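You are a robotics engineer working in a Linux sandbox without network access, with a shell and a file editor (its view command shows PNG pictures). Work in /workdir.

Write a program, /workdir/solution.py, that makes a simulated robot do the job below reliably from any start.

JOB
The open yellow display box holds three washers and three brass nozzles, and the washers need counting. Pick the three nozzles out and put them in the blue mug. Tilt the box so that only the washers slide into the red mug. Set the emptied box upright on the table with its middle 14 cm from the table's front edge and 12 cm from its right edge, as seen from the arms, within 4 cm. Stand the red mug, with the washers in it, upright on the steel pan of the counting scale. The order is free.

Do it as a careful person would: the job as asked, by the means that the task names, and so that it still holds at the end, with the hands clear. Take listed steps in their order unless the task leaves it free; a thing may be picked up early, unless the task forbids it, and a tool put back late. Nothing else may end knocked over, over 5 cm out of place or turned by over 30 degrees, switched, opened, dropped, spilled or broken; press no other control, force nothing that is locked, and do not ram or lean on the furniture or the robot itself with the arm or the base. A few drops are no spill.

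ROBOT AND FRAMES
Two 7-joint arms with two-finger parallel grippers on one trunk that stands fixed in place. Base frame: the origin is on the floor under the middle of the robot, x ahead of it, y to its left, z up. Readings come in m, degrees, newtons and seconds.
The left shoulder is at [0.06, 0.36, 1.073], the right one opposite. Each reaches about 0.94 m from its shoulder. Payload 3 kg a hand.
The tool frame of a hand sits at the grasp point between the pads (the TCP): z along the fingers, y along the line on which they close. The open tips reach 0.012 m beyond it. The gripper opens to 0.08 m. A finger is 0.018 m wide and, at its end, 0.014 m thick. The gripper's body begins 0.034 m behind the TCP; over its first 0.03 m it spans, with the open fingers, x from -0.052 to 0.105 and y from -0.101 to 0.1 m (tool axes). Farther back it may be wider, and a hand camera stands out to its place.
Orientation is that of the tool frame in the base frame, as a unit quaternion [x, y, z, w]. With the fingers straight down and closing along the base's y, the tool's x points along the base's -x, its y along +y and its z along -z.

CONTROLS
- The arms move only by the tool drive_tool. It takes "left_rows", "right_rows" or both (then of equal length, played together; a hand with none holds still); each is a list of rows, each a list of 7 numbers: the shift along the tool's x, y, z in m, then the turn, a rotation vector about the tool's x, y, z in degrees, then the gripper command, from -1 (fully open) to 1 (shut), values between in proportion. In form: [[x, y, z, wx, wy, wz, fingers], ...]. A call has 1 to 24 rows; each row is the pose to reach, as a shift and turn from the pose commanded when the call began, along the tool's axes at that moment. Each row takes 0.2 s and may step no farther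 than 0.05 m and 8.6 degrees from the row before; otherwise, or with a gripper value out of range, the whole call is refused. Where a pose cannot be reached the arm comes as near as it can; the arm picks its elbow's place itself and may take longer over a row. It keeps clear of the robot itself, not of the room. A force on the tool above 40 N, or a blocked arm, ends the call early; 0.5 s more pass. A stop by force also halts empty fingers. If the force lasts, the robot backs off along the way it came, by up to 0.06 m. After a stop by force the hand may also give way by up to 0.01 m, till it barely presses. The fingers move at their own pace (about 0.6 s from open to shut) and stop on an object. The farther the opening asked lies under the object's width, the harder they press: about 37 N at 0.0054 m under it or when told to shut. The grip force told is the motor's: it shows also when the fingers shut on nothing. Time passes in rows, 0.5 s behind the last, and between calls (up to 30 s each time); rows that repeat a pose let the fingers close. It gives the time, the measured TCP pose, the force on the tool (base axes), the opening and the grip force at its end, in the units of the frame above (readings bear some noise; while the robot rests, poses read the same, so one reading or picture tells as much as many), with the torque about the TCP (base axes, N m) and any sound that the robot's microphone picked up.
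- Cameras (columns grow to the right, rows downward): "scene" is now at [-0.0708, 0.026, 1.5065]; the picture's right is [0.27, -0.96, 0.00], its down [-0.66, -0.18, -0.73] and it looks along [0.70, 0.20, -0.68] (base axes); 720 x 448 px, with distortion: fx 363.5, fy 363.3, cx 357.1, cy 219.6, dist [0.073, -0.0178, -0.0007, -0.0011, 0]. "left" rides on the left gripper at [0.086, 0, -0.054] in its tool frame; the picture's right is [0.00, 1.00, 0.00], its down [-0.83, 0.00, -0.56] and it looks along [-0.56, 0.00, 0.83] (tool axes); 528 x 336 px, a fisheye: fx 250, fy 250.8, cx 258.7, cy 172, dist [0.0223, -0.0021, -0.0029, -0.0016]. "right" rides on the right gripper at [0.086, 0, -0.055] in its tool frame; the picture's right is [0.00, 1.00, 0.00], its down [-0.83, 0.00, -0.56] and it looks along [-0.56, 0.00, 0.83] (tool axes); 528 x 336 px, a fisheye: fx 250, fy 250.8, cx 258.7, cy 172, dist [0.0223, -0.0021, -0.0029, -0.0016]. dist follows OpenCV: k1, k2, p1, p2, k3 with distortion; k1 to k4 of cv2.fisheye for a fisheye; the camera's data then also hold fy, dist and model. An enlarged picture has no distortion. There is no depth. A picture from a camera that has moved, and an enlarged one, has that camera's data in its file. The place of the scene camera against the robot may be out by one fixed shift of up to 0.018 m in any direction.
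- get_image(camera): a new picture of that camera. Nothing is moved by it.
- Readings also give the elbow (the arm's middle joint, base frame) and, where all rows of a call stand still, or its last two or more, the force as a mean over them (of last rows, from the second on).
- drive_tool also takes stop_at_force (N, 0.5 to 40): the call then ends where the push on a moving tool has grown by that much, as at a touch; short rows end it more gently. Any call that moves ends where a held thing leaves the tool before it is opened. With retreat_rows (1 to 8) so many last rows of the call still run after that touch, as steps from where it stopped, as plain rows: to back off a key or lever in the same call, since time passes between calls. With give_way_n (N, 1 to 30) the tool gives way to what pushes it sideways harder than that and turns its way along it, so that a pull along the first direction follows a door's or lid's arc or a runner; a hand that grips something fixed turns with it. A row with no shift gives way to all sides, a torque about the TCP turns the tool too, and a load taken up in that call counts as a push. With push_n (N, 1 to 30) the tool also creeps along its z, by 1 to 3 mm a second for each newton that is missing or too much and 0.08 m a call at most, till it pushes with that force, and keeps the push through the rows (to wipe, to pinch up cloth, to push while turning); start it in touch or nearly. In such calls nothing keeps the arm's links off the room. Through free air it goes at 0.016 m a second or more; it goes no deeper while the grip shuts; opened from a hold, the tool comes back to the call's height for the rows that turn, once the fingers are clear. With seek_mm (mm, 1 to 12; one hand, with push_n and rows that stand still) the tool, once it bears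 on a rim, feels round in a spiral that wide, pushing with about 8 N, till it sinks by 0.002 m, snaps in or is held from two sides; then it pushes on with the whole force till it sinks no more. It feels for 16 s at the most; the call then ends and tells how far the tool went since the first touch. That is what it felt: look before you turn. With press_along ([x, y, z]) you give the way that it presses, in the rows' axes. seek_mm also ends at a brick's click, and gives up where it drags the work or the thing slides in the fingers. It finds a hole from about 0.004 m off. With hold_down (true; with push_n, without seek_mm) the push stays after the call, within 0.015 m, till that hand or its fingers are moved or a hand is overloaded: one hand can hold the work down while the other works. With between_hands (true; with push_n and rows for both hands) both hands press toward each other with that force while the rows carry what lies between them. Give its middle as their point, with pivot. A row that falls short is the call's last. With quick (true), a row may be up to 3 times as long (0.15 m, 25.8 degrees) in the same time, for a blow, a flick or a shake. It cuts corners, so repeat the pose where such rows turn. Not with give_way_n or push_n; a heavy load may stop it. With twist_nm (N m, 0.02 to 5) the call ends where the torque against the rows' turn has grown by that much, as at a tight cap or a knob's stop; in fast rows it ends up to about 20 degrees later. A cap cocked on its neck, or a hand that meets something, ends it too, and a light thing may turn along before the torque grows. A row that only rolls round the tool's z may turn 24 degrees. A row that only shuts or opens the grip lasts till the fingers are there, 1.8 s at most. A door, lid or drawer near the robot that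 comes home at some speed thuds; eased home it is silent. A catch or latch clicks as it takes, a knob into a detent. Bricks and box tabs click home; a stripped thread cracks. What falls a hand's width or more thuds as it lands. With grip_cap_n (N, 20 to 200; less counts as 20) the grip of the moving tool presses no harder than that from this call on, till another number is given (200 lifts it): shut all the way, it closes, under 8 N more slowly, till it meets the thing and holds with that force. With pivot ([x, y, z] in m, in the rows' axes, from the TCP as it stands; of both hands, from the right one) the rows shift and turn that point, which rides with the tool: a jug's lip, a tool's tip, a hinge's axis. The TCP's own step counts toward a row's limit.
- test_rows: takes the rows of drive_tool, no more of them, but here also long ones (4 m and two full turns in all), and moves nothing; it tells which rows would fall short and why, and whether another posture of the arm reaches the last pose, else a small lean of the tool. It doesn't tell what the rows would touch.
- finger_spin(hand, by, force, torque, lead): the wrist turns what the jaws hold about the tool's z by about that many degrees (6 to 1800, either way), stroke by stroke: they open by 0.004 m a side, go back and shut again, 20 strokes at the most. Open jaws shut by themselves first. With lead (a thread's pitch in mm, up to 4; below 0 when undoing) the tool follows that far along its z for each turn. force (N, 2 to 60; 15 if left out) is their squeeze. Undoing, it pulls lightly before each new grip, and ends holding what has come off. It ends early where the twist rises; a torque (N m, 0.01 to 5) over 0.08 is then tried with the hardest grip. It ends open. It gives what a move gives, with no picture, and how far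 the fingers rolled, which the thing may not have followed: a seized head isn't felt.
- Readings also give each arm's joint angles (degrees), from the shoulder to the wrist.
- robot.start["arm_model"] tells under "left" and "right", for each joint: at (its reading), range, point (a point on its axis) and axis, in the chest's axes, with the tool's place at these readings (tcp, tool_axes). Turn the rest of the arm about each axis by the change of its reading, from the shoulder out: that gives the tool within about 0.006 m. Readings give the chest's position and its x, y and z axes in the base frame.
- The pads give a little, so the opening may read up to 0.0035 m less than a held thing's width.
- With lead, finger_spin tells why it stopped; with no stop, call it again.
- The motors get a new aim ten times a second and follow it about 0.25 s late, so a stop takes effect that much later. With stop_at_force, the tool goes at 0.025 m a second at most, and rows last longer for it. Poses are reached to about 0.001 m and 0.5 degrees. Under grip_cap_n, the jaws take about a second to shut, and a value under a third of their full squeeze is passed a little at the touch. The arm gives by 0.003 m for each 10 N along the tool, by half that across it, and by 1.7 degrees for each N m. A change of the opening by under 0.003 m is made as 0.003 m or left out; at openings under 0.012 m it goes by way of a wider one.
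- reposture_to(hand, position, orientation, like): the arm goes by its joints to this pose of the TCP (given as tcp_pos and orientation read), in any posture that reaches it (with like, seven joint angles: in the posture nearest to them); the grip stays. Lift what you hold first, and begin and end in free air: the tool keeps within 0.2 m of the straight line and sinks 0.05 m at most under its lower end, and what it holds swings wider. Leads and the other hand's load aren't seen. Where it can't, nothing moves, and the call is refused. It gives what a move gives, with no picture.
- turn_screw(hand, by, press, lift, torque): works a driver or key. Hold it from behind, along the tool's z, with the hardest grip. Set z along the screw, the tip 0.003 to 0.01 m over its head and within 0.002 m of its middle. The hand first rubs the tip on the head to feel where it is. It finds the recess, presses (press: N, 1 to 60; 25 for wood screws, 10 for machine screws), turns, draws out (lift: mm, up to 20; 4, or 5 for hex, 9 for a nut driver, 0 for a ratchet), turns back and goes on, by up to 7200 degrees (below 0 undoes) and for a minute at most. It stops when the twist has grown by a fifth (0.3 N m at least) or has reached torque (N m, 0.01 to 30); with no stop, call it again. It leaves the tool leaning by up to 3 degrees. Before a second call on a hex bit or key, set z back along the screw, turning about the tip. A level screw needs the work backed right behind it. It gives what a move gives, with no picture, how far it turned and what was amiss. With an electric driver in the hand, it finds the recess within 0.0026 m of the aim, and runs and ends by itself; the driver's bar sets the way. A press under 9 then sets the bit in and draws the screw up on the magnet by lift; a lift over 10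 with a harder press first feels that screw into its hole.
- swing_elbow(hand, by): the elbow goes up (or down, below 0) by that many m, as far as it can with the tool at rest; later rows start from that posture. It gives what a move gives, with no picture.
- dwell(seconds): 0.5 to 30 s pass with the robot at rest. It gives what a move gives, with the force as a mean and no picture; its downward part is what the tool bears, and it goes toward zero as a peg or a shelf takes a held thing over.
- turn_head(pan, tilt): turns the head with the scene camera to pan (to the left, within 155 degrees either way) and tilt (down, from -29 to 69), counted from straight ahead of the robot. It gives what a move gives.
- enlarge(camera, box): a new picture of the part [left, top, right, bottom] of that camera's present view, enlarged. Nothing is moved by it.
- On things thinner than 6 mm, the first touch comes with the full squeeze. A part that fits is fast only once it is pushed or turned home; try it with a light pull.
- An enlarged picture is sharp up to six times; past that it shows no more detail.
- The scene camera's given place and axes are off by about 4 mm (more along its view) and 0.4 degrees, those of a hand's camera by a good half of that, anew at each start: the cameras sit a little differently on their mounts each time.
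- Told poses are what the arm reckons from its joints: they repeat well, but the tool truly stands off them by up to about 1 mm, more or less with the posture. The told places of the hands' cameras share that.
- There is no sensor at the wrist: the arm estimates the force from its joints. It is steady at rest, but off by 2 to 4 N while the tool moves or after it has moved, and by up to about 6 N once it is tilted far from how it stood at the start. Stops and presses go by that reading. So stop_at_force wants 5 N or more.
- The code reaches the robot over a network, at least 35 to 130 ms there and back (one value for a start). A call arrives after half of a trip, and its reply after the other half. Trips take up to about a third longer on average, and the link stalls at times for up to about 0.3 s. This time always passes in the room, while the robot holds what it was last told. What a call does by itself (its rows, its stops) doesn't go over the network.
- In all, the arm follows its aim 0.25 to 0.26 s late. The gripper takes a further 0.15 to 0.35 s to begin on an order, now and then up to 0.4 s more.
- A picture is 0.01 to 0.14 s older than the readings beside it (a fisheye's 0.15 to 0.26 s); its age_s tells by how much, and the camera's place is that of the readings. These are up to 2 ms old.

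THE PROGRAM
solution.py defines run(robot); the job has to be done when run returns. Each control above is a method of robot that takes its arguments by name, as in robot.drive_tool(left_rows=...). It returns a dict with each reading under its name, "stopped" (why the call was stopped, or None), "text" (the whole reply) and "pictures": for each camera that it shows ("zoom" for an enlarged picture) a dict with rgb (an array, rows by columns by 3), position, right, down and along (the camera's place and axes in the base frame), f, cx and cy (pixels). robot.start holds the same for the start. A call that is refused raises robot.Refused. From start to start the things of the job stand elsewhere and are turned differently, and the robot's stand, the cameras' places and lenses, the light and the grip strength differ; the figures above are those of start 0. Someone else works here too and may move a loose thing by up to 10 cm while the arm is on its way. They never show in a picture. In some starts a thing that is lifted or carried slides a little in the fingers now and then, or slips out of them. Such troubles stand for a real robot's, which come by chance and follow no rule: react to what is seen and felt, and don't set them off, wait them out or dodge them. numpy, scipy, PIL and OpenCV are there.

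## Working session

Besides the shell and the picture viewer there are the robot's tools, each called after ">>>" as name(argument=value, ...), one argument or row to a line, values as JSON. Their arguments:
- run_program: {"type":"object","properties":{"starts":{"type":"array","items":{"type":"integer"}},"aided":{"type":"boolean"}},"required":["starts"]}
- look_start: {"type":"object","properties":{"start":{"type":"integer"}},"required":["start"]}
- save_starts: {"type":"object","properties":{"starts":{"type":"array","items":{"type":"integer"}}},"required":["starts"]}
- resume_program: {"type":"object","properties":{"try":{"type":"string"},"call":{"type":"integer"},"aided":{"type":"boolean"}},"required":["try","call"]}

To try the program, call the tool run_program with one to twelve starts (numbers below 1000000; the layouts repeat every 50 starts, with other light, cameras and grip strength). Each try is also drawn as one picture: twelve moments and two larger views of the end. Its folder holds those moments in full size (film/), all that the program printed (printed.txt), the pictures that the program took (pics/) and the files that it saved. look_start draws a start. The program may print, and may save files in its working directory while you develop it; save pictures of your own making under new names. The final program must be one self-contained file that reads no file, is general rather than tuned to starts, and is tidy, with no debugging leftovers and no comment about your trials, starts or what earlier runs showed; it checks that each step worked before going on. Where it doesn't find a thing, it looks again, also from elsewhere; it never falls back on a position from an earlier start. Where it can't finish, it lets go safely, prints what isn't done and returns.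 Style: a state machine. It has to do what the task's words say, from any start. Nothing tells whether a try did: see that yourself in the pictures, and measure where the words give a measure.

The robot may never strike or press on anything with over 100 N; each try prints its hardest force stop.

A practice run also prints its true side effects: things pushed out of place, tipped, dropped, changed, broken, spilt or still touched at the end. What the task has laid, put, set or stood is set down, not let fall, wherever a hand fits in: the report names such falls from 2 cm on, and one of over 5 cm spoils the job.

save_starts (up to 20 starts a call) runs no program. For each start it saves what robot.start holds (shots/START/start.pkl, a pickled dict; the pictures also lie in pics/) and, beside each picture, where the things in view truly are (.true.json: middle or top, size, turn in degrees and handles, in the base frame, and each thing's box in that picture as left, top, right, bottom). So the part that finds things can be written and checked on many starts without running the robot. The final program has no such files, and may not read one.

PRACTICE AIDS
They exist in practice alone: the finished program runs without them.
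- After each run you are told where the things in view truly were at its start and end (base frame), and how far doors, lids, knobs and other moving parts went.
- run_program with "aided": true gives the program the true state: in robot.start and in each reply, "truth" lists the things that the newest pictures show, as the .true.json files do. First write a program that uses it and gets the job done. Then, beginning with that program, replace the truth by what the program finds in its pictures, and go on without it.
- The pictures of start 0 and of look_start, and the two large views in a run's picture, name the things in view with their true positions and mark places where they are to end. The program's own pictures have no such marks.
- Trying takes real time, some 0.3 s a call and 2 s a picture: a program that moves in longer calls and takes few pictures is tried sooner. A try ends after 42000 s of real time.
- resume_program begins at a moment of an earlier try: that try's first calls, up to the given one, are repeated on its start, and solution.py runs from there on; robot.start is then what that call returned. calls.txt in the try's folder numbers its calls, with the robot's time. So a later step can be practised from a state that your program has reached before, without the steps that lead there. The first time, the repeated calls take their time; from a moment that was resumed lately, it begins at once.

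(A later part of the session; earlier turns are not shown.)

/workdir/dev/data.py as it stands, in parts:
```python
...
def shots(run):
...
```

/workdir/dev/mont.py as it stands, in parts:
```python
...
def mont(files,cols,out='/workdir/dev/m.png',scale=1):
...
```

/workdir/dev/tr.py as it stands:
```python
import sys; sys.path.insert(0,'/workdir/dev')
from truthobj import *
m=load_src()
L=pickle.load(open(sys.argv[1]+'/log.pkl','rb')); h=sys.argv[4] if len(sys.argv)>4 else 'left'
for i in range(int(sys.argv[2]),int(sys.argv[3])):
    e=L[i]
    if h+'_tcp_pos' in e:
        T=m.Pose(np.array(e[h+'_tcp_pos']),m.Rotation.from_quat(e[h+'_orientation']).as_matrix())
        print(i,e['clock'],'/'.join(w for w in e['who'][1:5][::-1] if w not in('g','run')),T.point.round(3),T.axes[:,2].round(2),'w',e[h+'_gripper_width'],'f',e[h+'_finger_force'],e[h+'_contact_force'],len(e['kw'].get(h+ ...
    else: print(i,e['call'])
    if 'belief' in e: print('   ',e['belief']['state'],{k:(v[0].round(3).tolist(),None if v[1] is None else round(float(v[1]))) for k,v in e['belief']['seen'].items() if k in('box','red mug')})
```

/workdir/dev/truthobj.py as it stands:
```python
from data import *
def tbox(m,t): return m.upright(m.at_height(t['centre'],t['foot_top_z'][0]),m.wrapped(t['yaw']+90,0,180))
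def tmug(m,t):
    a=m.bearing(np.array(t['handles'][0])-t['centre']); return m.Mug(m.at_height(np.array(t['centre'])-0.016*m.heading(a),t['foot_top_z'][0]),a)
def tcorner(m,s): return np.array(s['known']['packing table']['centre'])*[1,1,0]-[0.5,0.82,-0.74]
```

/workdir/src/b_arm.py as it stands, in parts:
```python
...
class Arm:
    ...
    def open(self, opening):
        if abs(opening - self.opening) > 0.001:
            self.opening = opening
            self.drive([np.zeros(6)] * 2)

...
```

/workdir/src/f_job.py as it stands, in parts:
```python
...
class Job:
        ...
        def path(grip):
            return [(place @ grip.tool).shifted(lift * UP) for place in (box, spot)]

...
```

>>> run_program(
  starts=[50,53,57,61,64,68,72,85],
)

```text
start 50: the program ran to its end; ended at 459 s after 201 calls; force stops 0; side effects: none; picture: runs/030_start50/film.png
truly, at the start (base frame, m): glue nozzle middle [0.775, -0.12, 0.766], turned 90.0 degrees; enamel mug middle [0.522, 0.468, 0.78], turned 42.0 degrees; glue nozzle middle [0.785, -0.16, 0.766], turned 90.0 degrees; glue nozzle middle [0.775, -0.2, 0.766], turned 90.0 degrees; display box middle [0.78, -0.16, 0.765], turned -90.0 degrees; enamel mug middle [0.471, 0.036, 0.78], turned -149.0 degrees; washer middle [0.815, -0.2, 0.745], turned 90.0 degrees; washer middle [0.815, -0.12, 0.745], turned 90.0 degrees; packing table middle [0.9, 0.52, 0.37], turned 90.0 degrees; scale pan top [0.875, 0.14, 0.82], turned -90.0 degrees
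truly, at the end (base frame, m): enamel mug middle [0.522, 0.467, 0.78], turned 42.0 degrees; glue nozzle middle [0.518, 0.47, 0.766], turned -121.0 degrees; display box middle [0.542, -0.177, 0.765], turned -90.0 degrees; enamel mug middle [0.861, 0.136, 0.86], turned -148.0 degrees; packing table middle [0.9, 0.52, 0.37], turned 90.0 degrees; scale pan top [0.875, 0.14, 0.819], turned -90.0 degrees
truly, parts that move: counting scale power switch turns from 0 (shut) to 56 (open) degrees: -0 at the start, -0 to -0 on the way, -0 at the end; counting scale article dial turns from 0 (shut) to 120 (open) degrees: 0 at the start, 0 to 0 on the way, 0 at the end; counting scale tare button slides from 0 (shut) to 4 (open) mm: -0 at the start, -0 to -0 on the way, -0 at the end; counting scale pan slides from 0 (shut) to 16 (open) mm: 1.5 at the start, 1.5 to 4.2 on the way, 2.3 at the end; bag sealer time dial turns from 0 (shut) to 140 (open) degrees: 0 at the start, 0 to 0 on the way, 0 at the end; bag sealer arm turns from 0 (shut) to 20 (open) degrees: -0 at the start, -0 to -0 on the way, -0 at the end
   note 127 296.9 ['heard: thud']
All steps are done. Only 2 of the washers can be told apart in the red mug, but none shows in the box or on the table.

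start 53: the program ran to its end; ended at 1559 s after 609 calls; force stops 0; side effects: mug tipped; mug was dropped, not set down; enamel mug was let fall 7 cm into its place; picture: runs/030_start53/film.png
truly, at the start (base frame, m): glue nozzle middle [0.725, -0.07, 0.766], turned 90.0 degrees; enamel mug middle [0.499, 0.251, 0.78], turned -167.0 degrees; glue nozzle middle [0.735, -0.11, 0.766], turned 90.0 degrees; glue nozzle middle [0.725, -0.15, 0.766], turned 90.0 degrees; display box middle [0.73, -0.11, 0.765], turned -90.0 degrees; enamel mug middle [0.553, 0.062, 0.78], turned -178.0 degrees; washer middle [0.765, -0.15, 0.745], turned 90.0 degrees; washer middle [0.695, -0.11, 0.745], turned 90.0 degrees; washer middle [0.765, -0.07, 0.745], turned 90.0 degrees; packing table middle [0.85, 0.57, 0.37], turned 90.0 degrees; scale pan top [0.825, 0.19, 0.82], turned -90.0 degrees; counting scale article dial middle [0.67, 0.295, 0.801], turned to 0.0 degrees (shut 0.0, open 120.0); counting scale tare button middle [0.654, 0.19, 0.796], slid to -0.0 (shut 0.0, open 0.004); counting scale power switch middle [0.64, 0.075, 0.804], turned to -0.0 degrees (shut 0.0, open 56.0); counting scale pan middle [0.825, 0.19, 0.819], slid to 0.0015 (shut 0.0, open 0.016)
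truly, at the end (base frame, m): glue nozzle middle [0.529, 0.24, 0.766], turned 111.0 degrees; enamel mug middle [0.499, 0.252, 0.78], turned -168.0 degrees; glue nozzle middle [0.522, 0.258, 0.759], turned -30.0 degrees; glue nozzle middle [0.507, 0.251, 0.766], turned -13.0 degrees; display box middle [0.494, -0.131, 0.765], turned -90.0 degrees; enamel mug middle [0.484, 0.137, 0.774], turned -132.0 degrees; packing table middle [0.85, 0.57, 0.37], turned 90.0 degrees; scale pan top [0.825, 0.19, 0.82], turned -90.0 degrees
truly, parts that move: counting scale article dial turns from 0 (shut) to 120 (open) degrees: 0 at the start, 0 to 0 on the way, 0 at the end; counting scale tare button slides from 0 (shut) to 4 (open) mm: -0 at the start, -0 to -0 on the way, -0 at the end; counting scale power switch turns from 0 (shut) to 56 (open) degrees: -0 at the start, -0 to -0 on the way, -0 at the end; counting scale pan slides from 0 (shut) to 16 (open) mm: 1.5 at the start, 1.5 to 1.5 on the way, 1.5 at the end; bag sealer time dial turns from 0 (shut) to 140 (open) degrees: 0 at the start, 0 to 0 on the way, 0 at the end; table carton right flap turns from 90 (shut) to -30 (open) degrees: 90 at the start, 90 to 90 on the way, 90 at the end
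   note 43 102.0 ['heard: thud', 'stopped in row 3 (left hand): the held thing left the tool; the commanded pose is now the measured one']
carry_nozzle: the left hand lost what it held
drag_nozzle: a nozzle could not be gripped where it was and had to be drawn out
pick_nozzle: the left hand shut to 0.0 mm and does not hold the thing
   note 182 419.6 ['heard: thud']
   note 212 493.5 ['heard: thud']
   note 242 565.7 ['stopped in row 8 (left hand): the held thing left the tool; the commanded pose is now the measured one']
carry_mug: the left hand lost what it held
check_washers: the red mug does not show where it was
check_washers: the red mug does not show where it was
check_washers: the red mug does not show where it was
check_washers: the red mug does not show where it was
survey: not found: red mug
check_washers: the red mug does not show where it was
check_washers: the red mug does not show where it was
survey: not found: red mug
check_washers: the red mug does not show where it was
check_washers: the red mug does not show where it was
survey: not found: red mug
Not done: the red mug on the scale's pan

start 57: the program ran to its end; ended at 462 s after 201 calls; force stops 0; side effects: none; picture: runs/030_start57/film.png
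truly, at the start (base frame, m): glue nozzle middle [0.775, -0.12, 0.766], turned 90.0 degrees; enamel mug middle [0.587, 0.288, 0.78], turned -104.0 degrees; glue nozzle middle [0.785, -0.16, 0.766], turned 90.0 degrees; glue nozzle middle [0.775, -0.2, 0.766], turned 90.0 degrees; display box middle [0.78, -0.16, 0.765], turned -90.0 degrees; enamel mug middle [0.546, 0.058, 0.78], turned -46.0 degrees; washer middle [0.815, -0.2, 0.745], turned 90.0 degrees; washer middle [0.745, -0.16, 0.745], turned 90.0 degrees; washer middle [0.815, -0.12, 0.745], turned 90.0 degrees; packing table middle [0.9, 0.52, 0.37], turned 90.0 degrees; scale pan top [0.875, 0.14, 0.82], turned -90.0 degrees; counting scale article dial middle [0.72, 0.245, 0.801], turned to 0.0 degrees (shut 0.0, open 120.0); counting scale tare button middle [0.704, 0.14, 0.796], slid to -0.0 (shut 0.0, open 0.004); counting scale power switch middle [0.69, 0.025, 0.804], turned to -0.0 degrees (shut 0.0, open 56.0); counting scale pan middle [0.875, 0.14, 0.819], slid to 0.0015 (shut 0.0, open 0.016)
truly, at the end (base frame, m): enamel mug middle [0.587, 0.287, 0.78], turned -104.0 degrees; glue nozzle middle [0.596, 0.314, 0.766], turned -112.0 degrees; display box middle [0.535, -0.178, 0.765], turned -90.0 degrees; enamel mug middle [0.879, 0.129, 0.86], turned -46.0 degrees; packing table middle [0.9, 0.52, 0.37], turned 90.0 degrees; scale pan top [0.875, 0.14, 0.819], turned -90.0 degrees
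truly, parts that move: counting scale article dial turns from 0 (shut) to 120 (open) degrees: 0 at the start, 0 to 0 on the way, 0 at the end; counting scale tare button slides from 0 (shut) to 4 (open) mm: -0 at the start, -0 to -0 on the way, -0 at the end; counting scale power switch turns from 0 (shut) to 56 (open) degrees: -0 at the start, -0 to -0 on the way, -0 at the end; counting scale pan slides from 0 (shut) to 16 (open) mm: 1.5 at the start, 1.5 to 4.6 on the way, 2.3 at the end; bag sealer time dial turns from 0 (shut) to 140 (open) degrees: 0 at the start, 0 to 0 on the way, 0 at the end; bag sealer arm turns from 0 (shut) to 20 (open) degrees: -0 at the start, -0 to -0 on the way, -0 at the end
   note 128 304.4 ['heard: thud']
Not done: the washers in the red mug

start 61: the program ran to its end; ended at 1185 s after 497 calls; force stops 0; side effects: none; picture: runs/030_start61/film.png
truly, at the start (base frame, m): glue nozzle middle [0.675, -0.12, 0.766], turned 90.0 degrees; enamel mug middle [0.494, 0.37, 0.78], turned -135.0 degrees; glue nozzle middle [0.685, -0.16, 0.766], turned 90.0 degrees; glue nozzle middle [0.675, -0.2, 0.766], turned 90.0 degrees; display box middle [0.68, -0.16, 0.765], turned -90.0 degrees; enamel mug middle [0.508, 0.191, 0.78], turned -74.0 degrees; washer middle [0.715, -0.2, 0.745], turned 90.0 degrees; washer middle [0.645, -0.16, 0.745], turned 90.0 degrees; washer middle [0.715, -0.12, 0.745], turned 90.0 degrees; packing table middle [0.8, 0.52, 0.37], turned 90.0 degrees; scale pan top [0.775, 0.14, 0.82], turned -90.0 degrees; counting scale article dial middle [0.62, 0.245, 0.801], turned to 0.0 degrees (shut 0.0, open 120.0); counting scale tare button middle [0.604, 0.14, 0.796], slid to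 -0.0 (shut 0.0, open 0.004); counting scale pan middle [0.775, 0.14, 0.819], slid to 0.0015 (shut 0.0, open 0.016); counting scale power switch middle [0.59, 0.025, 0.804], turned to -0.0 degrees (shut 0.0, open 56.0)
truly, at the end (base frame, m): enamel mug middle [0.494, 0.37, 0.78], turned -136.0 degrees; display box middle [0.41, -0.181, 0.765], turned -91.0 degrees; enamel mug middle [0.508, 0.19, 0.78], turned -74.0 degrees; washer middle [0.445, -0.222, 0.745], turned 90.0 degrees; washer middle [0.375, -0.182, 0.745], turned 90.0 degrees; washer middle [0.445, -0.142, 0.745], turned 90.0 degrees; packing table middle [0.8, 0.52, 0.37], turned 90.0 degrees; scale pan top [0.775, 0.14, 0.82], turned -90.0 degrees; bag sealer time dial middle [0.675, 0.665, 0.791], turned to 0.0 degrees (shut 0.0, open 140.0)
truly, parts that move: counting scale article dial turns from 0 (shut) to 120 (open) degrees: 0 at the start, 0 to 0 on the way, 0 at the end; counting scale tare button slides from 0 (shut) to 4 (open) mm: -0 at the start, -0 to -0 on the way, -0 at the end; counting scale pan slides from 0 (shut) to 16 (open) mm: 1.5 at the start, 1.5 to 1.5 on the way, 1.5 at the end; counting scale power switch turns from 0 (shut) to 56 (open) degrees: -0 at the start, -0 to -0 on the way, -0 at the end; bag sealer time dial turns from 0 (shut) to 140 (open) degrees: 0 at the start, 0 to 0 on the way, 0 at the end
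drag_nozzle: a nozzle could not be gripped where it was and had to be drawn out
drag_nozzle: a nozzle could not be gripped where it was and had to be drawn out
drag_nozzle: a nozzle could not be gripped where it was and had to be drawn out
drag_nozzle: a nozzle could not be gripped where it was and had to be drawn out
drag_nozzle: a nozzle could not be gripped where it was and had to be drawn out
pick_nozzle: the left hand shut to 0.0 mm and does not hold the thing
drag_nozzle: a nozzle could not be gripped where it was and had to be drawn out
drag_nozzle: a nozzle could not be gripped where it was and had to be drawn out
drag_nozzle: a nozzle could not be gripped where it was and had to be drawn out
drag_nozzle: a nozzle could not be gripped where it was and had to be drawn out
drag_nozzle: a nozzle could not be gripped where it was and had to be drawn out
pick_nozzle: the left hand shut to 0.0 mm and does not hold the thing
drag_nozzle: a nozzle could not be gripped where it was and had to be drawn out
drag_nozzle: a nozzle could not be gripped where it was and had to be drawn out
pick_nozzle: the left hand shut to 0.0 mm and does not hold the thing
Not done: three nozzles in the blue mug; the washers in the red mug; the box on its mark; the red mug on the scale's pan

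start 64: the program ran to its end; ended at 733 s after 308 calls; force stops 0; side effects: none; picture: runs/030_start64/film.png
truly, at the start (base frame, m): glue nozzle middle [0.775, -0.17, 0.766], turned 90.0 degrees; enamel mug middle [0.484, 0.308, 0.78], turned -40.0 degrees; glue nozzle middle [0.785, -0.21, 0.766], turned 90.0 degrees; glue nozzle middle [0.775, -0.25, 0.766], turned 90.0 degrees; display box middle [0.78, -0.21, 0.765], turned -90.0 degrees; enamel mug middle [0.607, 0.173, 0.78], turned -176.0 degrees; washer middle [0.815, -0.17, 0.745], turned 90.0 degrees; packing table middle [0.9, 0.47, 0.37], turned 90.0 degrees; scale pan top [0.875, 0.09, 0.82], turned -90.0 degrees; counting scale article dial middle [0.72, 0.195, 0.801], turned to 0.0 degrees (shut 0.0, open 120.0); counting scale tare button middle [0.704, 0.09, 0.796], slid to -0.0 (shut 0.0, open 0.004); counting scale power switch middle [0.69, -0.025, 0.804], turned to -0.0 degrees (shut 0.0, open 56.0)
truly, at the end (base frame, m): glue nozzle middle [0.48, 0.329, 0.766], turned -154.0 degrees; enamel mug middle [0.483, 0.308, 0.78], turned -40.0 degrees; glue nozzle middle [0.484, 0.301, 0.766], turned 103.0 degrees; display box middle [0.537, -0.225, 0.765], turned -90.0 degrees; enamel mug middle [0.846, 0.092, 0.86], turned -149.0 degrees; packing table middle [0.9, 0.47, 0.37], turned 90.0 degrees; scale pan top [0.875, 0.09, 0.819], turned -90.0 degrees
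truly, parts that move: counting scale article dial turns from 0 (shut) to 120 (open) degrees: 0 at the start, 0 to 0 on the way, 0 at the end; counting scale tare button slides from 0 (shut) to 4 (open) mm: -0 at the start, -0 to -0 on the way, -0 at the end; counting scale power switch turns from 0 (shut) to 56 (open) degrees: -0 at the start, -0 to -0 on the way, -0 at the end; counting scale pan slides from 0 (shut) to 16 (open) mm: 1.5 at the start, 1.5 to 4.1 on the way, 2.3 at the end; bag sealer time dial turns from 0 (shut) to 140 (open) degrees: 0 at the start, 0 to 0 on the way, 0 at the end
   note 66 157.3 ['heard: thud', 'stopped in row 18 (left hand): the held thing left the tool; the commanded pose is now the measured one']
carry_nozzle: the left hand lost what it held
   note 119 272.9 ['heard: thud', 'stopped in row 14 (left hand): the held thing left the tool; the commanded pose is now the measured one']
carry_nozzle: the left hand lost what it held
   note 175 396.0 ['heard: thud']
   note 185 425.0 ['heard: thud']
   note 231 534.6 ['stopped in row 11 (left hand): the held thing left the tool; the commanded pose is now the measured one']
return_washers: the left hand lost what it held
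The job is done.

start 68: the program ran to its end; ended at 491 s after 218 calls; force stops 0; side effects: none; picture: runs/030_start68/film.png
truly, at the start (base frame, m): glue nozzle middle [0.675, -0.12, 0.766], turned 90.0 degrees; enamel mug middle [0.613, 0.365, 0.78], turned 36.0 degrees; glue nozzle middle [0.685, -0.16, 0.766], turned 90.0 degrees; glue nozzle middle [0.675, -0.2, 0.766], turned 90.0 degrees; display box middle [0.68, -0.16, 0.765], turned -90.0 degrees; enamel mug middle [0.362, 0.11, 0.78], turned -41.0 degrees; washer middle [0.715, -0.2, 0.745], turned 90.0 degrees; washer middle [0.645, -0.16, 0.745], turned 90.0 degrees; washer middle [0.715, -0.12, 0.745], turned 90.0 degrees; packing table middle [0.8, 0.52, 0.37], turned 90.0 degrees; scale pan top [0.775, 0.14, 0.82], turned -90.0 degrees; counting scale article dial middle [0.62, 0.245, 0.801], turned to 0.0 degrees (shut 0.0, open 120.0); counting scale tare button middle [0.604, 0.14, 0.796], slid to -0.0 (shut 0.0, open 0.004); counting scale pan middle [0.775, 0.14, 0.819], slid to 0.0015 (shut 0.0, open 0.016); counting scale power switch middle [0.59, 0.025, 0.804], turned to -0.0 degrees (shut 0.0, open 56.0); glue stick middle [0.85, 0.37, 0.792], turned -117.0 degrees
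truly, at the end (base frame, m): enamel mug middle [0.613, 0.365, 0.78], turned 36.0 degrees; glue nozzle middle [0.616, 0.368, 0.766], turned -124.0 degrees; display box middle [0.438, -0.181, 0.765], turned -90.0 degrees; enamel mug middle [0.771, 0.162, 0.86], turned 109.0 degrees; packing table middle [0.8, 0.52, 0.37], turned 90.0 degrees; scale pan top [0.775, 0.14, 0.819], turned -90.0 degrees; bag sealer time dial middle [0.675, 0.665, 0.791], turned to 0.0 degrees (shut 0.0, open 140.0)
truly, parts that move: counting scale article dial turns from 0 (shut) to 120 (open) degrees: 0 at the start, 0 to 0 on the way, 0 at the end; counting scale tare button slides from 0 (shut) to 4 (open) mm: -0 at the start, -0 to -0 on the way, -0 at the end; counting scale pan slides from 0 (shut) to 16 (open) mm: 1.5 at the start, 1.5 to 4.3 on the way, 2.3 at the end; counting scale power switch turns from 0 (shut) to 56 (open) degrees: -0 at the start, -0 to -0 on the way, -0 at the end; bag sealer time dial turns from 0 (shut) to 140 (open) degrees: 0 at the start, 0 to 0 on the way, 0 at the end; bag sealer arm turns from 0 (shut) to 20 (open) degrees: -0 at the start, -0 to -0 on the way, -0 at the end
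   note 91 213.9 ['stopped in row 4 (left hand): the held thing left the tool; the commanded pose is now the measured one']
carry_nozzle: the left hand lost what it held
   note 145 340.1 ['heard: thud']
All steps are done. Only 2 of the washers can be told apart in the red mug, but none shows in the box or on the table.

start 72: the program ran to its end; ended at 434 s after 176 calls; force stops 0; side effects: none; picture: runs/030_start72/film.png
truly, at the start (base frame, m): glue nozzle middle [0.725, -0.12, 0.766], turned 90.0 degrees; enamel mug middle [0.471, 0.308, 0.78], turned 91.0 degrees; glue nozzle middle [0.735, -0.16, 0.766], turned 90.0 degrees; glue nozzle middle [0.725, -0.2, 0.766], turned 90.0 degrees; display box middle [0.73, -0.16, 0.765], turned -90.0 degrees; enamel mug middle [0.425, 0.001, 0.78], turned -59.0 degrees; washer middle [0.765, -0.2, 0.745], turned 90.0 degrees; washer middle [0.695, -0.16, 0.745], turned 90.0 degrees; washer middle [0.765, -0.12, 0.745], turned 90.0 degrees; packing table middle [0.85, 0.52, 0.37], turned 90.0 degrees; scale pan top [0.825, 0.14, 0.82], turned -90.0 degrees; counting scale article dial middle [0.67, 0.245, 0.801], turned to 0.0 degrees (shut 0.0, open 120.0); counting scale tare button middle [0.654, 0.14, 0.796], slid to -0.0 (shut 0.0, open 0.004); counting scale pan middle [0.825, 0.14, 0.819], slid to 0.0015 (shut 0.0, open 0.016); counting scale power switch middle [0.64, 0.025, 0.804], turned to -0.0 degrees (shut 0.0, open 56.0)
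truly, at the end (base frame, m): enamel mug middle [0.471, 0.308, 0.78], turned 91.0 degrees; glue nozzle middle [0.479, 0.308, 0.766], turned 62.0 degrees; display box middle [0.493, -0.181, 0.765], turned -90.0 degrees; enamel mug middle [0.832, 0.131, 0.86], turned -59.0 degrees; packing table middle [0.85, 0.52, 0.37], turned 90.0 degrees; scale pan top [0.825, 0.14, 0.819], turned -90.0 degrees
truly, parts that move: counting scale article dial turns from 0 (shut) to 120 (open) degrees: 0 at the start, 0 to 0 on the way, 0 at the end; counting scale tare button slides from 0 (shut) to 4 (open) mm: -0 at the start, -0 to -0 on the way, -0 at the end; counting scale pan slides from 0 (shut) to 16 (open) mm: 1.5 at the start, 1.5 to 4.4 on the way, 2.3 at the end; counting scale power switch turns from 0 (shut) to 56 (open) degrees: -0 at the start, -0 to -0 on the way, -0 at the end
The job is done.

start 85: the program ran to its end; ended at 419 s after 174 calls; force stops 0; side effects: none; picture: runs/030_start85/film.png
truly, at the start (base frame, m): glue nozzle middle [0.775, -0.17, 0.766], turned 90.0 degrees; enamel mug middle [0.534, 0.223, 0.78], turned -103.0 degrees; glue nozzle middle [0.785, -0.21, 0.766], turned 90.0 degrees; glue nozzle middle [0.775, -0.25, 0.766], turned 90.0 degrees; display box middle [0.78, -0.21, 0.765], turned -90.0 degrees; enamel mug middle [0.518, -0.017, 0.78], turned -135.0 degrees; packing table middle [0.9, 0.47, 0.37], turned 90.0 degrees; scale pan top [0.875, 0.09, 0.82], turned -90.0 degrees; counting scale article dial middle [0.72, 0.195, 0.801], turned to 0.0 degrees (shut 0.0, open 120.0); counting scale tare button middle [0.704, 0.09, 0.796], slid to -0.0 (shut 0.0, open 0.004); counting scale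 power switch middle [0.69, -0.025, 0.804], turned to -0.0 degrees (shut 0.0, open 56.0); counting scale pan middle [0.875, 0.09, 0.819], slid to 0.0015 (shut 0.0, open 0.016)
truly, at the end (base frame, m): glue nozzle middle [0.542, 0.249, 0.766], turned -120.0 degrees; enamel mug middle [0.534, 0.222, 0.78], turned -103.0 degrees; glue nozzle middle [0.548, 0.216, 0.766], turned 138.0 degrees; display box middle [0.538, -0.233, 0.765], turned -90.0 degrees; enamel mug middle [0.848, 0.094, 0.86], turned -135.0 degrees; packing table middle [0.9, 0.47, 0.37], turned 90.0 degrees; scale pan top [0.875, 0.09, 0.819], turned -90.0 degrees
truly, parts that move: counting scale article dial turns from 0 (shut) to 120 (open) degrees: 0 at the start, 0 to 0 on the way, 0 at the end; counting scale tare button slides from 0 (shut) to 4 (open) mm: -0 at the start, -0 to -0 on the way, -0 at the end; counting scale power switch turns from 0 (shut) to 56 (open) degrees: -0 at the start, -0 to -0 on the way, -0 at the end; counting scale pan slides from 0 (shut) to 16 (open) mm: 1.5 at the start, 1.5 to 4.1 on the way, 2.3 at the end
The job is done.
```

```bash
cd /workdir; for s in 53 57 61 64; do echo == $s; cut -c1-900 runs/030_start$s/states.txt; done; python dev/tr.py runs/030_start53 228 248
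```

```text
== 53
2:survey 10:inspect_box=3 17:fetch_box 28:inspect_box=3 36:pick_nozzle 42:carry_nozzle 44:recover 46:survey 46:count_nozzles=0,0.00 50:inspect_box=2 56:pick_nozzle 61:carry_nozzle 64:lower_nozzle 68:count_nozzles=1,0.10 72:inspect_box=1 78:pick_nozzle 83:carry_nozzle 86:lower_nozzle 90:count_nozzles=2,0.21 95:inspect_box=0 101:seek_nozzle 114:pick_nozzle 114:drag_nozzle 121:recover 123:survey 123:inspect_box=0 130:seek_nozzle 143:pick_nozzle 148:recover 150:survey 150:inspect_box=0 158:seek_nozzle 171:pick_nozzle 176:carry_nozzle 180:lower_nozzle 184:count_nozzles=3,0.36 188:inspect_box=0 194:bring_box_to_mug 206:empty_box 214:set_box_down 223:inspect_box=0 230:check_washers 234:carry_mug 243:recover 245:survey 245:inspect_box=0 252:check_washers 263:recover 263:survey 285:inspect_box=0 291:check_washers 302:recover 302:survey 324:inspect_box=0 330:check_washers 341:recover 341:survey 36
== 57
2:survey 10:inspect_box=3 17:fetch_box 29:inspect_box=3 37:pick_nozzle 43:carry_nozzle 46:lower_nozzle 50:count_nozzles=1,0.10 54:inspect_box=2 61:pick_nozzle 67:carry_nozzle 70:lower_nozzle 74:count_nozzles=2,0.20 79:inspect_box=1 86:pick_nozzle 92:carry_nozzle 96:lower_nozzle 100:count_nozzles=3,0.30 104:inspect_box=0 111:bring_box_to_mug 122:empty_box 130:set_box_down 138:inspect_box=0 145:check_washers 149:seek_washers 177:return_washers 177:carry_mug 193:inspect_box=0
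== 61
2:survey 10:inspect_box=3 17:fetch_box 28:inspect_box=3 36:pick_nozzle 42:carry_nozzle 45:lower_nozzle 49:count_nozzles=0,0.00 55:inspect_box=2 62:pick_nozzle 68:carry_nozzle 71:lower_nozzle 75:count_nozzles=1,0.10 79:inspect_box=1 86:pick_nozzle 92:carry_nozzle 95:lower_nozzle 99:count_nozzles=2,0.20 104:inspect_box=0 111:seek_nozzle 123:pick_nozzle 123:drag_nozzle 129:recover 131:survey 131:inspect_box=0 138:seek_nozzle 150:pick_nozzle 150:drag_nozzle 155:recover 157:survey 157:inspect_box=0 164:seek_nozzle 176:pick_nozzle 176:drag_nozzle 180:recover 182:survey 182:inspect_box=0 189:seek_nozzle 201:pick_nozzle 201:drag_nozzle 207:recover 209:survey 209:inspect_box=0 216:seek_nozzle 228:pick_nozzle 228:drag_nozzle 233:recover 235:survey 235:inspect_box=0 242:seek_nozzle 254:pick_nozzle 258:recover 260:survey 260:inspect_box=0 267:seek_nozzle 279:pick_nozzle 279:drag_nozzle 285:recover 2
== 64
2:survey 10:inspect_box=3 17:fetch_box 28:inspect_box=3 36:pick_nozzle 42:carry_nozzle 45:lower_nozzle 49:count_nozzles=1,0.10 53:inspect_box=2 60:pick_nozzle 66:carry_nozzle 67:recover 69:survey 69:count_nozzles=1,0.11 74:inspect_box=1 80:pick_nozzle 85:carry_nozzle 88:lower_nozzle 92:count_nozzles=2,0.20 97:inspect_box=0 103:seek_nozzle 115:pick_nozzle 119:carry_nozzle 120:recover 122:survey 122:count_nozzles=2,0.20 126:inspect_box=0 132:seek_nozzle 145:pick_nozzle 149:carry_nozzle 153:lower_nozzle 157:count_nozzles=3,0.30 161:inspect_box=0 167:bring_box_to_mug 179:empty_box 187:set_box_down 197:inspect_box=0 204:check_washers 208:seek_washers 218:return_washers 232:recover 234:survey 234:inspect_box=0 241:bring_box_to_mug 254:empty_box 264:set_box_down 273:inspect_box=0 280:check_washers 284:carry_mug 301:inspect_box=0
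228 get_image
229 enlarge
    inspect_box {'box': ([0.495, -0.13, 0.74], 0), 'red mug': ([0.569, 0.063, 0.74], 180)}
230 542.3 go_to_look/go/follow/play [ 0.555 -0.038  0.921] [ 0.1   0.22 -0.97] w 0.08 f 0.0 [0.6, 0.3, -0.4] 20 
231 546.9 go_to_look/go/follow/play [0.611 0.04  0.888] [-0.3   0.18 -0.94] w 0.08 f 0.0 [0.8, 1.0, 0.0] 20 
232 get_image
233 enlarge
    check_washers {'box': ([0.495, -0.13, 0.74], 0), 'red mug': ([0.569, 0.062, 0.74], 185)}
234 548.7 go_to_look/go/follow/play [0.602 0.044 0.914] [-0.24  0.14 -0.96] w 0.08 f 0.0 [0.3, 0.3, 0.4] 3 
235 get_image
236 551.1 carry_mug/open [0.602 0.043 0.914] [-0.24  0.14 -0.96] w 0.026 f 0.1 [0.4, -0.4, 1.1] 2 
237 554.3 carry_mug/go/follow/play [0.565 0.071 0.915] [ 0.01  0.11 -0.99] w 0.026 f 0.0 [-1.2, 0.1, 0.8] 13 
238 557.5 carry_mug/go/follow/play [0.542 0.09  0.878] [-0.  0. -1.] w 0.026 f 0.1 [-0.5, 0.0, 0.8] 13 
239 get_image
240 561.4 take/feel/<genexpr>/play [0.542 0.091 0.808] [-0. -0. -1.] w 0.026 f 0.0 [0.6, -1.3, 0.0] 6 
241 563.8 carry_mug/take/take [0.542 0.091 0.808] [ 0. -0. -1.] w 0.0048 f 35.8 [1.0, -1.0, 0.3] 6 
242 565.7 carry_mug/follow/play [0.542 0.091 0.913] [-0. -0. -1.] w 0.0 f 27.9 [0.4, 1.1, -0.2] 13 STOP
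    carry_mug {'box': ([0.495, -0.13, 0.74], 0), 'red mug': ([0.569, 0.063, 0.74], 180)}
243 567.1 recover/release/open [0.542 0.092 0.913] [-0. -0. -1.] w 0.0079 f 0.0 [-0.2, 1.1, -0.2] 2 
244 568.5 release/move/follow/play [0.542 0.092 0.964] [-0. -0. -1.] w 0.0079 f 0.1 [-0.7, 0.0, 1.8] 4 
    survey {'box': ([0.495, -0.13, 0.74], 0), 'red mug': ([0.569, 0.063, 0.74], 180)}
245 570.1 look_at/aim/go_to_look/open [0.542 0.092 0.964] [-0. -0. -1.] w 0.08 f 0.1 [0.0, -0.1, 1.4] 2 
246 573.9 go_to_look/go/follow/play [ 0.499 -0.137  0.927] [-0.05  0.09 -0.99] w 0.08 f 0.0 [0.1, -0.5, 0.8] 16 
247 get_image
```

```bash
cd /workdir && python - <<'E'
import sys; sys.path.insert(0,'dev')
from data import *; from mont import mont
S=[s for s in shots('runs/030_start61') if s['cam']=='zoom' and 'look_into_box' in s['who']][:8]
ims=[]
for s in S:
    im=Image.open(s['file']).convert('RGB'); im.thumbnail((330,330)); ims.append(np.array(im))
mont(ims,4); print([s['i'] for s in S])
L=pickle.load(open('runs/030_start61/log.pkl','rb'))
for i,e in enumerate(L[:140]):
    b=e.get('belief')
    if b and b['state']=='inspect_box': print(i,b['seen']['box'][0].round(3),round(b['seen']['box'][1]),[(f.round(3).tolist(),l) for f,l in b['nozzles']])
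E
```

```text
[13, 16, 32, 35, 58, 61, 82, 85]
16 [ 0.681 -0.159  0.74 ] 0 [([0.676, -0.121, 0.744], None), ([0.676, -0.2, 0.744], None), ([0.686, -0.16, 0.744], None)]
35 [ 0.412 -0.185  0.74 ] 1 [([0.416, -0.186, 0.744], None), ([0.406, -0.148, 0.744], None), ([0.407, -0.225, 0.744], None)]
61 [ 0.413 -0.185  0.74 ] 0 [([0.407, -0.148, 0.744], None), ([0.408, -0.227, 0.744], None)]
85 [ 0.413 -0.184  0.74 ] 1 [([0.408, -0.225, 0.744], None)]
110 [ 0.413 -0.185  0.74 ] 1 []
137 [ 0.412 -0.184  0.74 ] 0 []
```

View /workdir/dev/m.png

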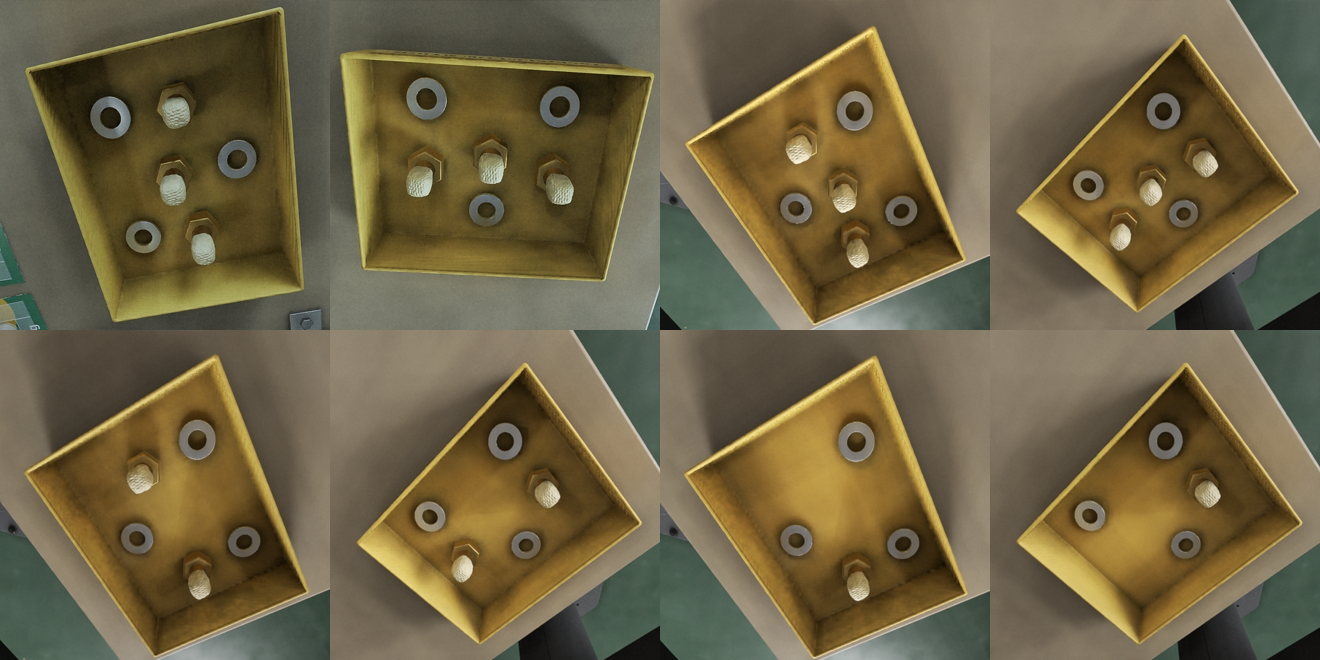

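```bash
cd /workdir && python dev/tr.py runs/030_start61 40 56; python - <<'E'
import sys; sys.path.insert(0,'dev')
from data import *; from mont import mont
A=list(shots('runs/030_start61'))
S=[s for s in A if s['i']==44]+[s for s in A if s['cam']=='zoom' and 'count_nozzles' in s['who']][:3]+[s for s in A if s['cam']=='zoom' and 'look_for_nozzles' in s['who']][:4]
ims=[]
for s in S:
    im=Image.open(s['file']).convert('RGB'); im.thumbnail((330,330)); ims.append(np.array(im))
mont(ims,4); print([s['i'] for s in S])
L=pickle.load(open('runs/030_start61/log.pkl','rb'))
for i,e in enumerate(L):
    b=e.get('belief')
    if b and b['state']=='seek_nozzle': print(i,[(f.round(3).tolist(),l) for f,l in b['nozzles']])
E
```

```text
40 96.2 take/feel/<genexpr>/play [ 0.416 -0.186  0.784] [ 0. -0. -1.] w 0.0258 f 0.1 [0.3, 0.5, 0.2] 6 
41 98.6 pick_nozzle/take/take [ 0.416 -0.186  0.784] [ 0. -0. -1.] w 0.0072 f 43.1 [0.4, 0.6, 0.3] 6 
    pick_nozzle {'box': ([0.412, -0.187, 0.74], 1), 'red mug': ([0.501, 0.207, 0.74], 285)}
42 102.1 carry_nozzle/follow/play [ 0.39 -0.03  0.88] [ 0.01 -0.01 -1.  ] w 0.0072 f 43.0 [-0.8, 1.0, -1.1] 14 
43 105.5 carry_nozzle/follow/play [0.511 0.198 0.88 ] [-0.01  0.   -1.  ] w 0.0072 f 42.6 [-0.6, 0.8, -0.4] 14 
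44 get_image
    carry_nozzle {'box': ([0.412, -0.187, 0.74], 1), 'red mug': ([0.501, 0.207, 0.74], 285)}
45 107.3 lower_nozzle/move/follow/play [0.507 0.198 0.87 ] [ 0.08 -0.13 -0.99] w 0.0072 f 43.0 [-0.7, 1.8, 0.2] 4 
46 110.8 lower_nozzle/feel/<genexpr>/play [0.508 0.199 0.803] [ 0.08 -0.14 -0.99] w 0.0072 f 42.8 [-0.3, 0.0, -0.2] 6 
47 112.0 lower_nozzle/release/open [0.507 0.199 0.803] [ 0.08 -0.14 -0.99] w 0.0133 f 0.1 [-0.3, -0.1, 0.1] 2 
48 114.0 release/move/follow/play [0.507 0.198 0.915] [ 0.08 -0.14 -0.99] w 0.0133 f 0.2 [1.4, 2.4, -2.1] 7 
    lower_nozzle {'box': ([0.412, -0.187, 0.74], 1), 'red mug': ([0.501, 0.207, 0.74], 285)}
49 115.9 look_at/aim/go_to_look/open [0.507 0.198 0.915] [ 0.08 -0.14 -0.99] w 0.0795 f 0.0 [1.2, 2.4, -2.1] 2 
50 119.7 go_to_look/go/follow/play [0.549 0.189 0.888] [-0.34  0.12 -0.93] w 0.0795 f 0.0 [-0.6, 0.8, -0.7] 16 
51 get_image
52 122.8 go_to_look/go/follow/play [0.553 0.379 0.889] [-0.35 -0.02 -0.94] w 0.0795 f 0.1 [-0.4, 2.1, 1.3] 10 
53 get_image
54 enlarge
    count_nozzles {'box': ([0.412, -0.187, 0.74], 1), 'red mug': ([0.501, 0.207, 0.74], 285)}
55 126.8 go_to_look/go/follow/play [0.483 0.093 0.92 ] [-0.13  0.2  -0.97] w 0.0795 f 0.1 [1.1, 1.7, -0.4] 14 
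[44, 54, 78, 103, 113, 116, 119, 122]
253 [([0.472, -0.274, 0.74], None), ([0.458, -0.274, 0.74], None), ([0.396, -0.275, 0.74], None)]
411 [([0.467, -0.271, 0.74], None), ([0.395, -0.289, 0.74], np.float64(220.0)), ([0.398, -0.271, 0.74], None)]
489 [([0.468, -0.271, 0.74], None), ([0.394, -0.289, 0.74], np.float64(220.0)), ([0.472, -0.289, 0.74], np.float64(320.0))]
```

View /workdir/dev/m.png

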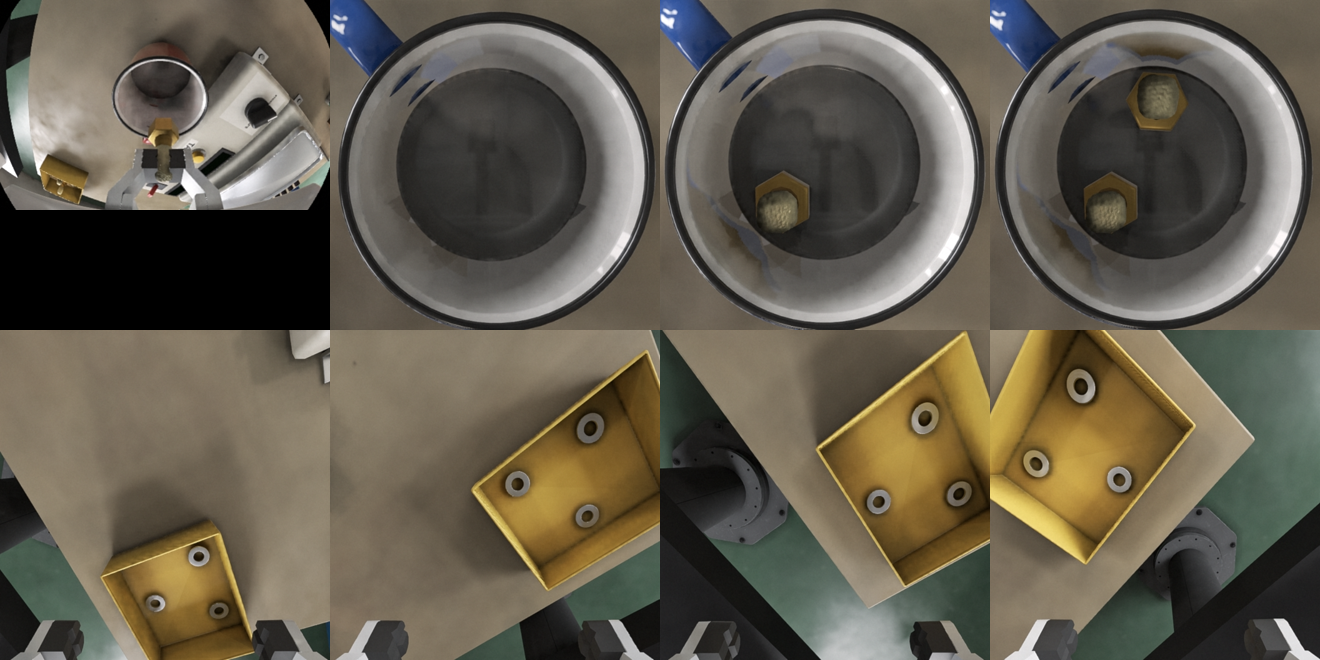

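```bash
cd /workdir && python - <<'E'
import sys; sys.path.insert(0,'dev')
from data import *; from mont import mont
L=pickle.load(open('runs/030_start61/log.pkl','rb'))
for i,e in enumerate(L[:60]):
    b=e.get('belief')
    if b: print(i,b['state'],{k:(v[0].round(3).tolist(),v[1]) for k,v in b['seen'].items() if 'mug' in k})
A=list(shots('runs/030_start61'))
S=[s for s in A if s['cam']!='zoom' and 0<s['i']<52]
print([(s['i'],s['who'][2:4]) for s in S])
mont([s['file'] for s in S if s['i'] in (S[0]['i'],S[1]['i'],S[2]['i'],31,34,44)],2)
E
```

```text
9 survey {'red mug': ([0.501, 0.207, 0.74], np.float64(285.0)), 'blue mug': ([0.501, 0.378, 0.74], np.float64(225.0))}
16 inspect_box {'red mug': ([0.501, 0.207, 0.74], np.float64(285.0)), 'blue mug': ([0.511, 0.198, 0.74], np.float64(45.0))}
27 fetch_box {'red mug': ([0.501, 0.207, 0.74], np.float64(285.0)), 'blue mug': ([0.511, 0.198, 0.74], np.float64(45.0))}
35 inspect_box {'red mug': ([0.501, 0.207, 0.74], np.float64(285.0)), 'blue mug': ([0.511, 0.198, 0.74], np.float64(45.0))}
41 pick_nozzle {'red mug': ([0.501, 0.207, 0.74], np.float64(285.0)), 'blue mug': ([0.511, 0.198, 0.74], np.float64(45.0))}
44 carry_nozzle {'red mug': ([0.501, 0.207, 0.74], np.float64(285.0)), 'blue mug': ([0.504, 0.205, 0.74], np.float64(45.0))}
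48 lower_nozzle {'red mug': ([0.501, 0.207, 0.74], np.float64(285.0)), 'blue mug': ([0.504, 0.205, 0.74], np.float64(45.0))}
54 count_nozzles {'red mug': ([0.501, 0.207, 0.74], np.float64(285.0)), 'blue mug': ([0.505, 0.381, 0.74], np.float64(225.0))}
[(4, ['g']), (7, ['g']), (9, ['g']), (12, ['look_into_box', 'inspect_box']), (15, ['look_into_box', 'inspect_box']), (19, ['take_box', 'shift_box']), (31, ['look_into_box', 'inspect_box']), (34, ['look_into_box', 'inspect_box']), (39, ['hover_over_nozzle', 'pick_nozzle']), (44, ['carry_nozzle', 'g']), (51, ['count_nozzles', 'g'])]
```

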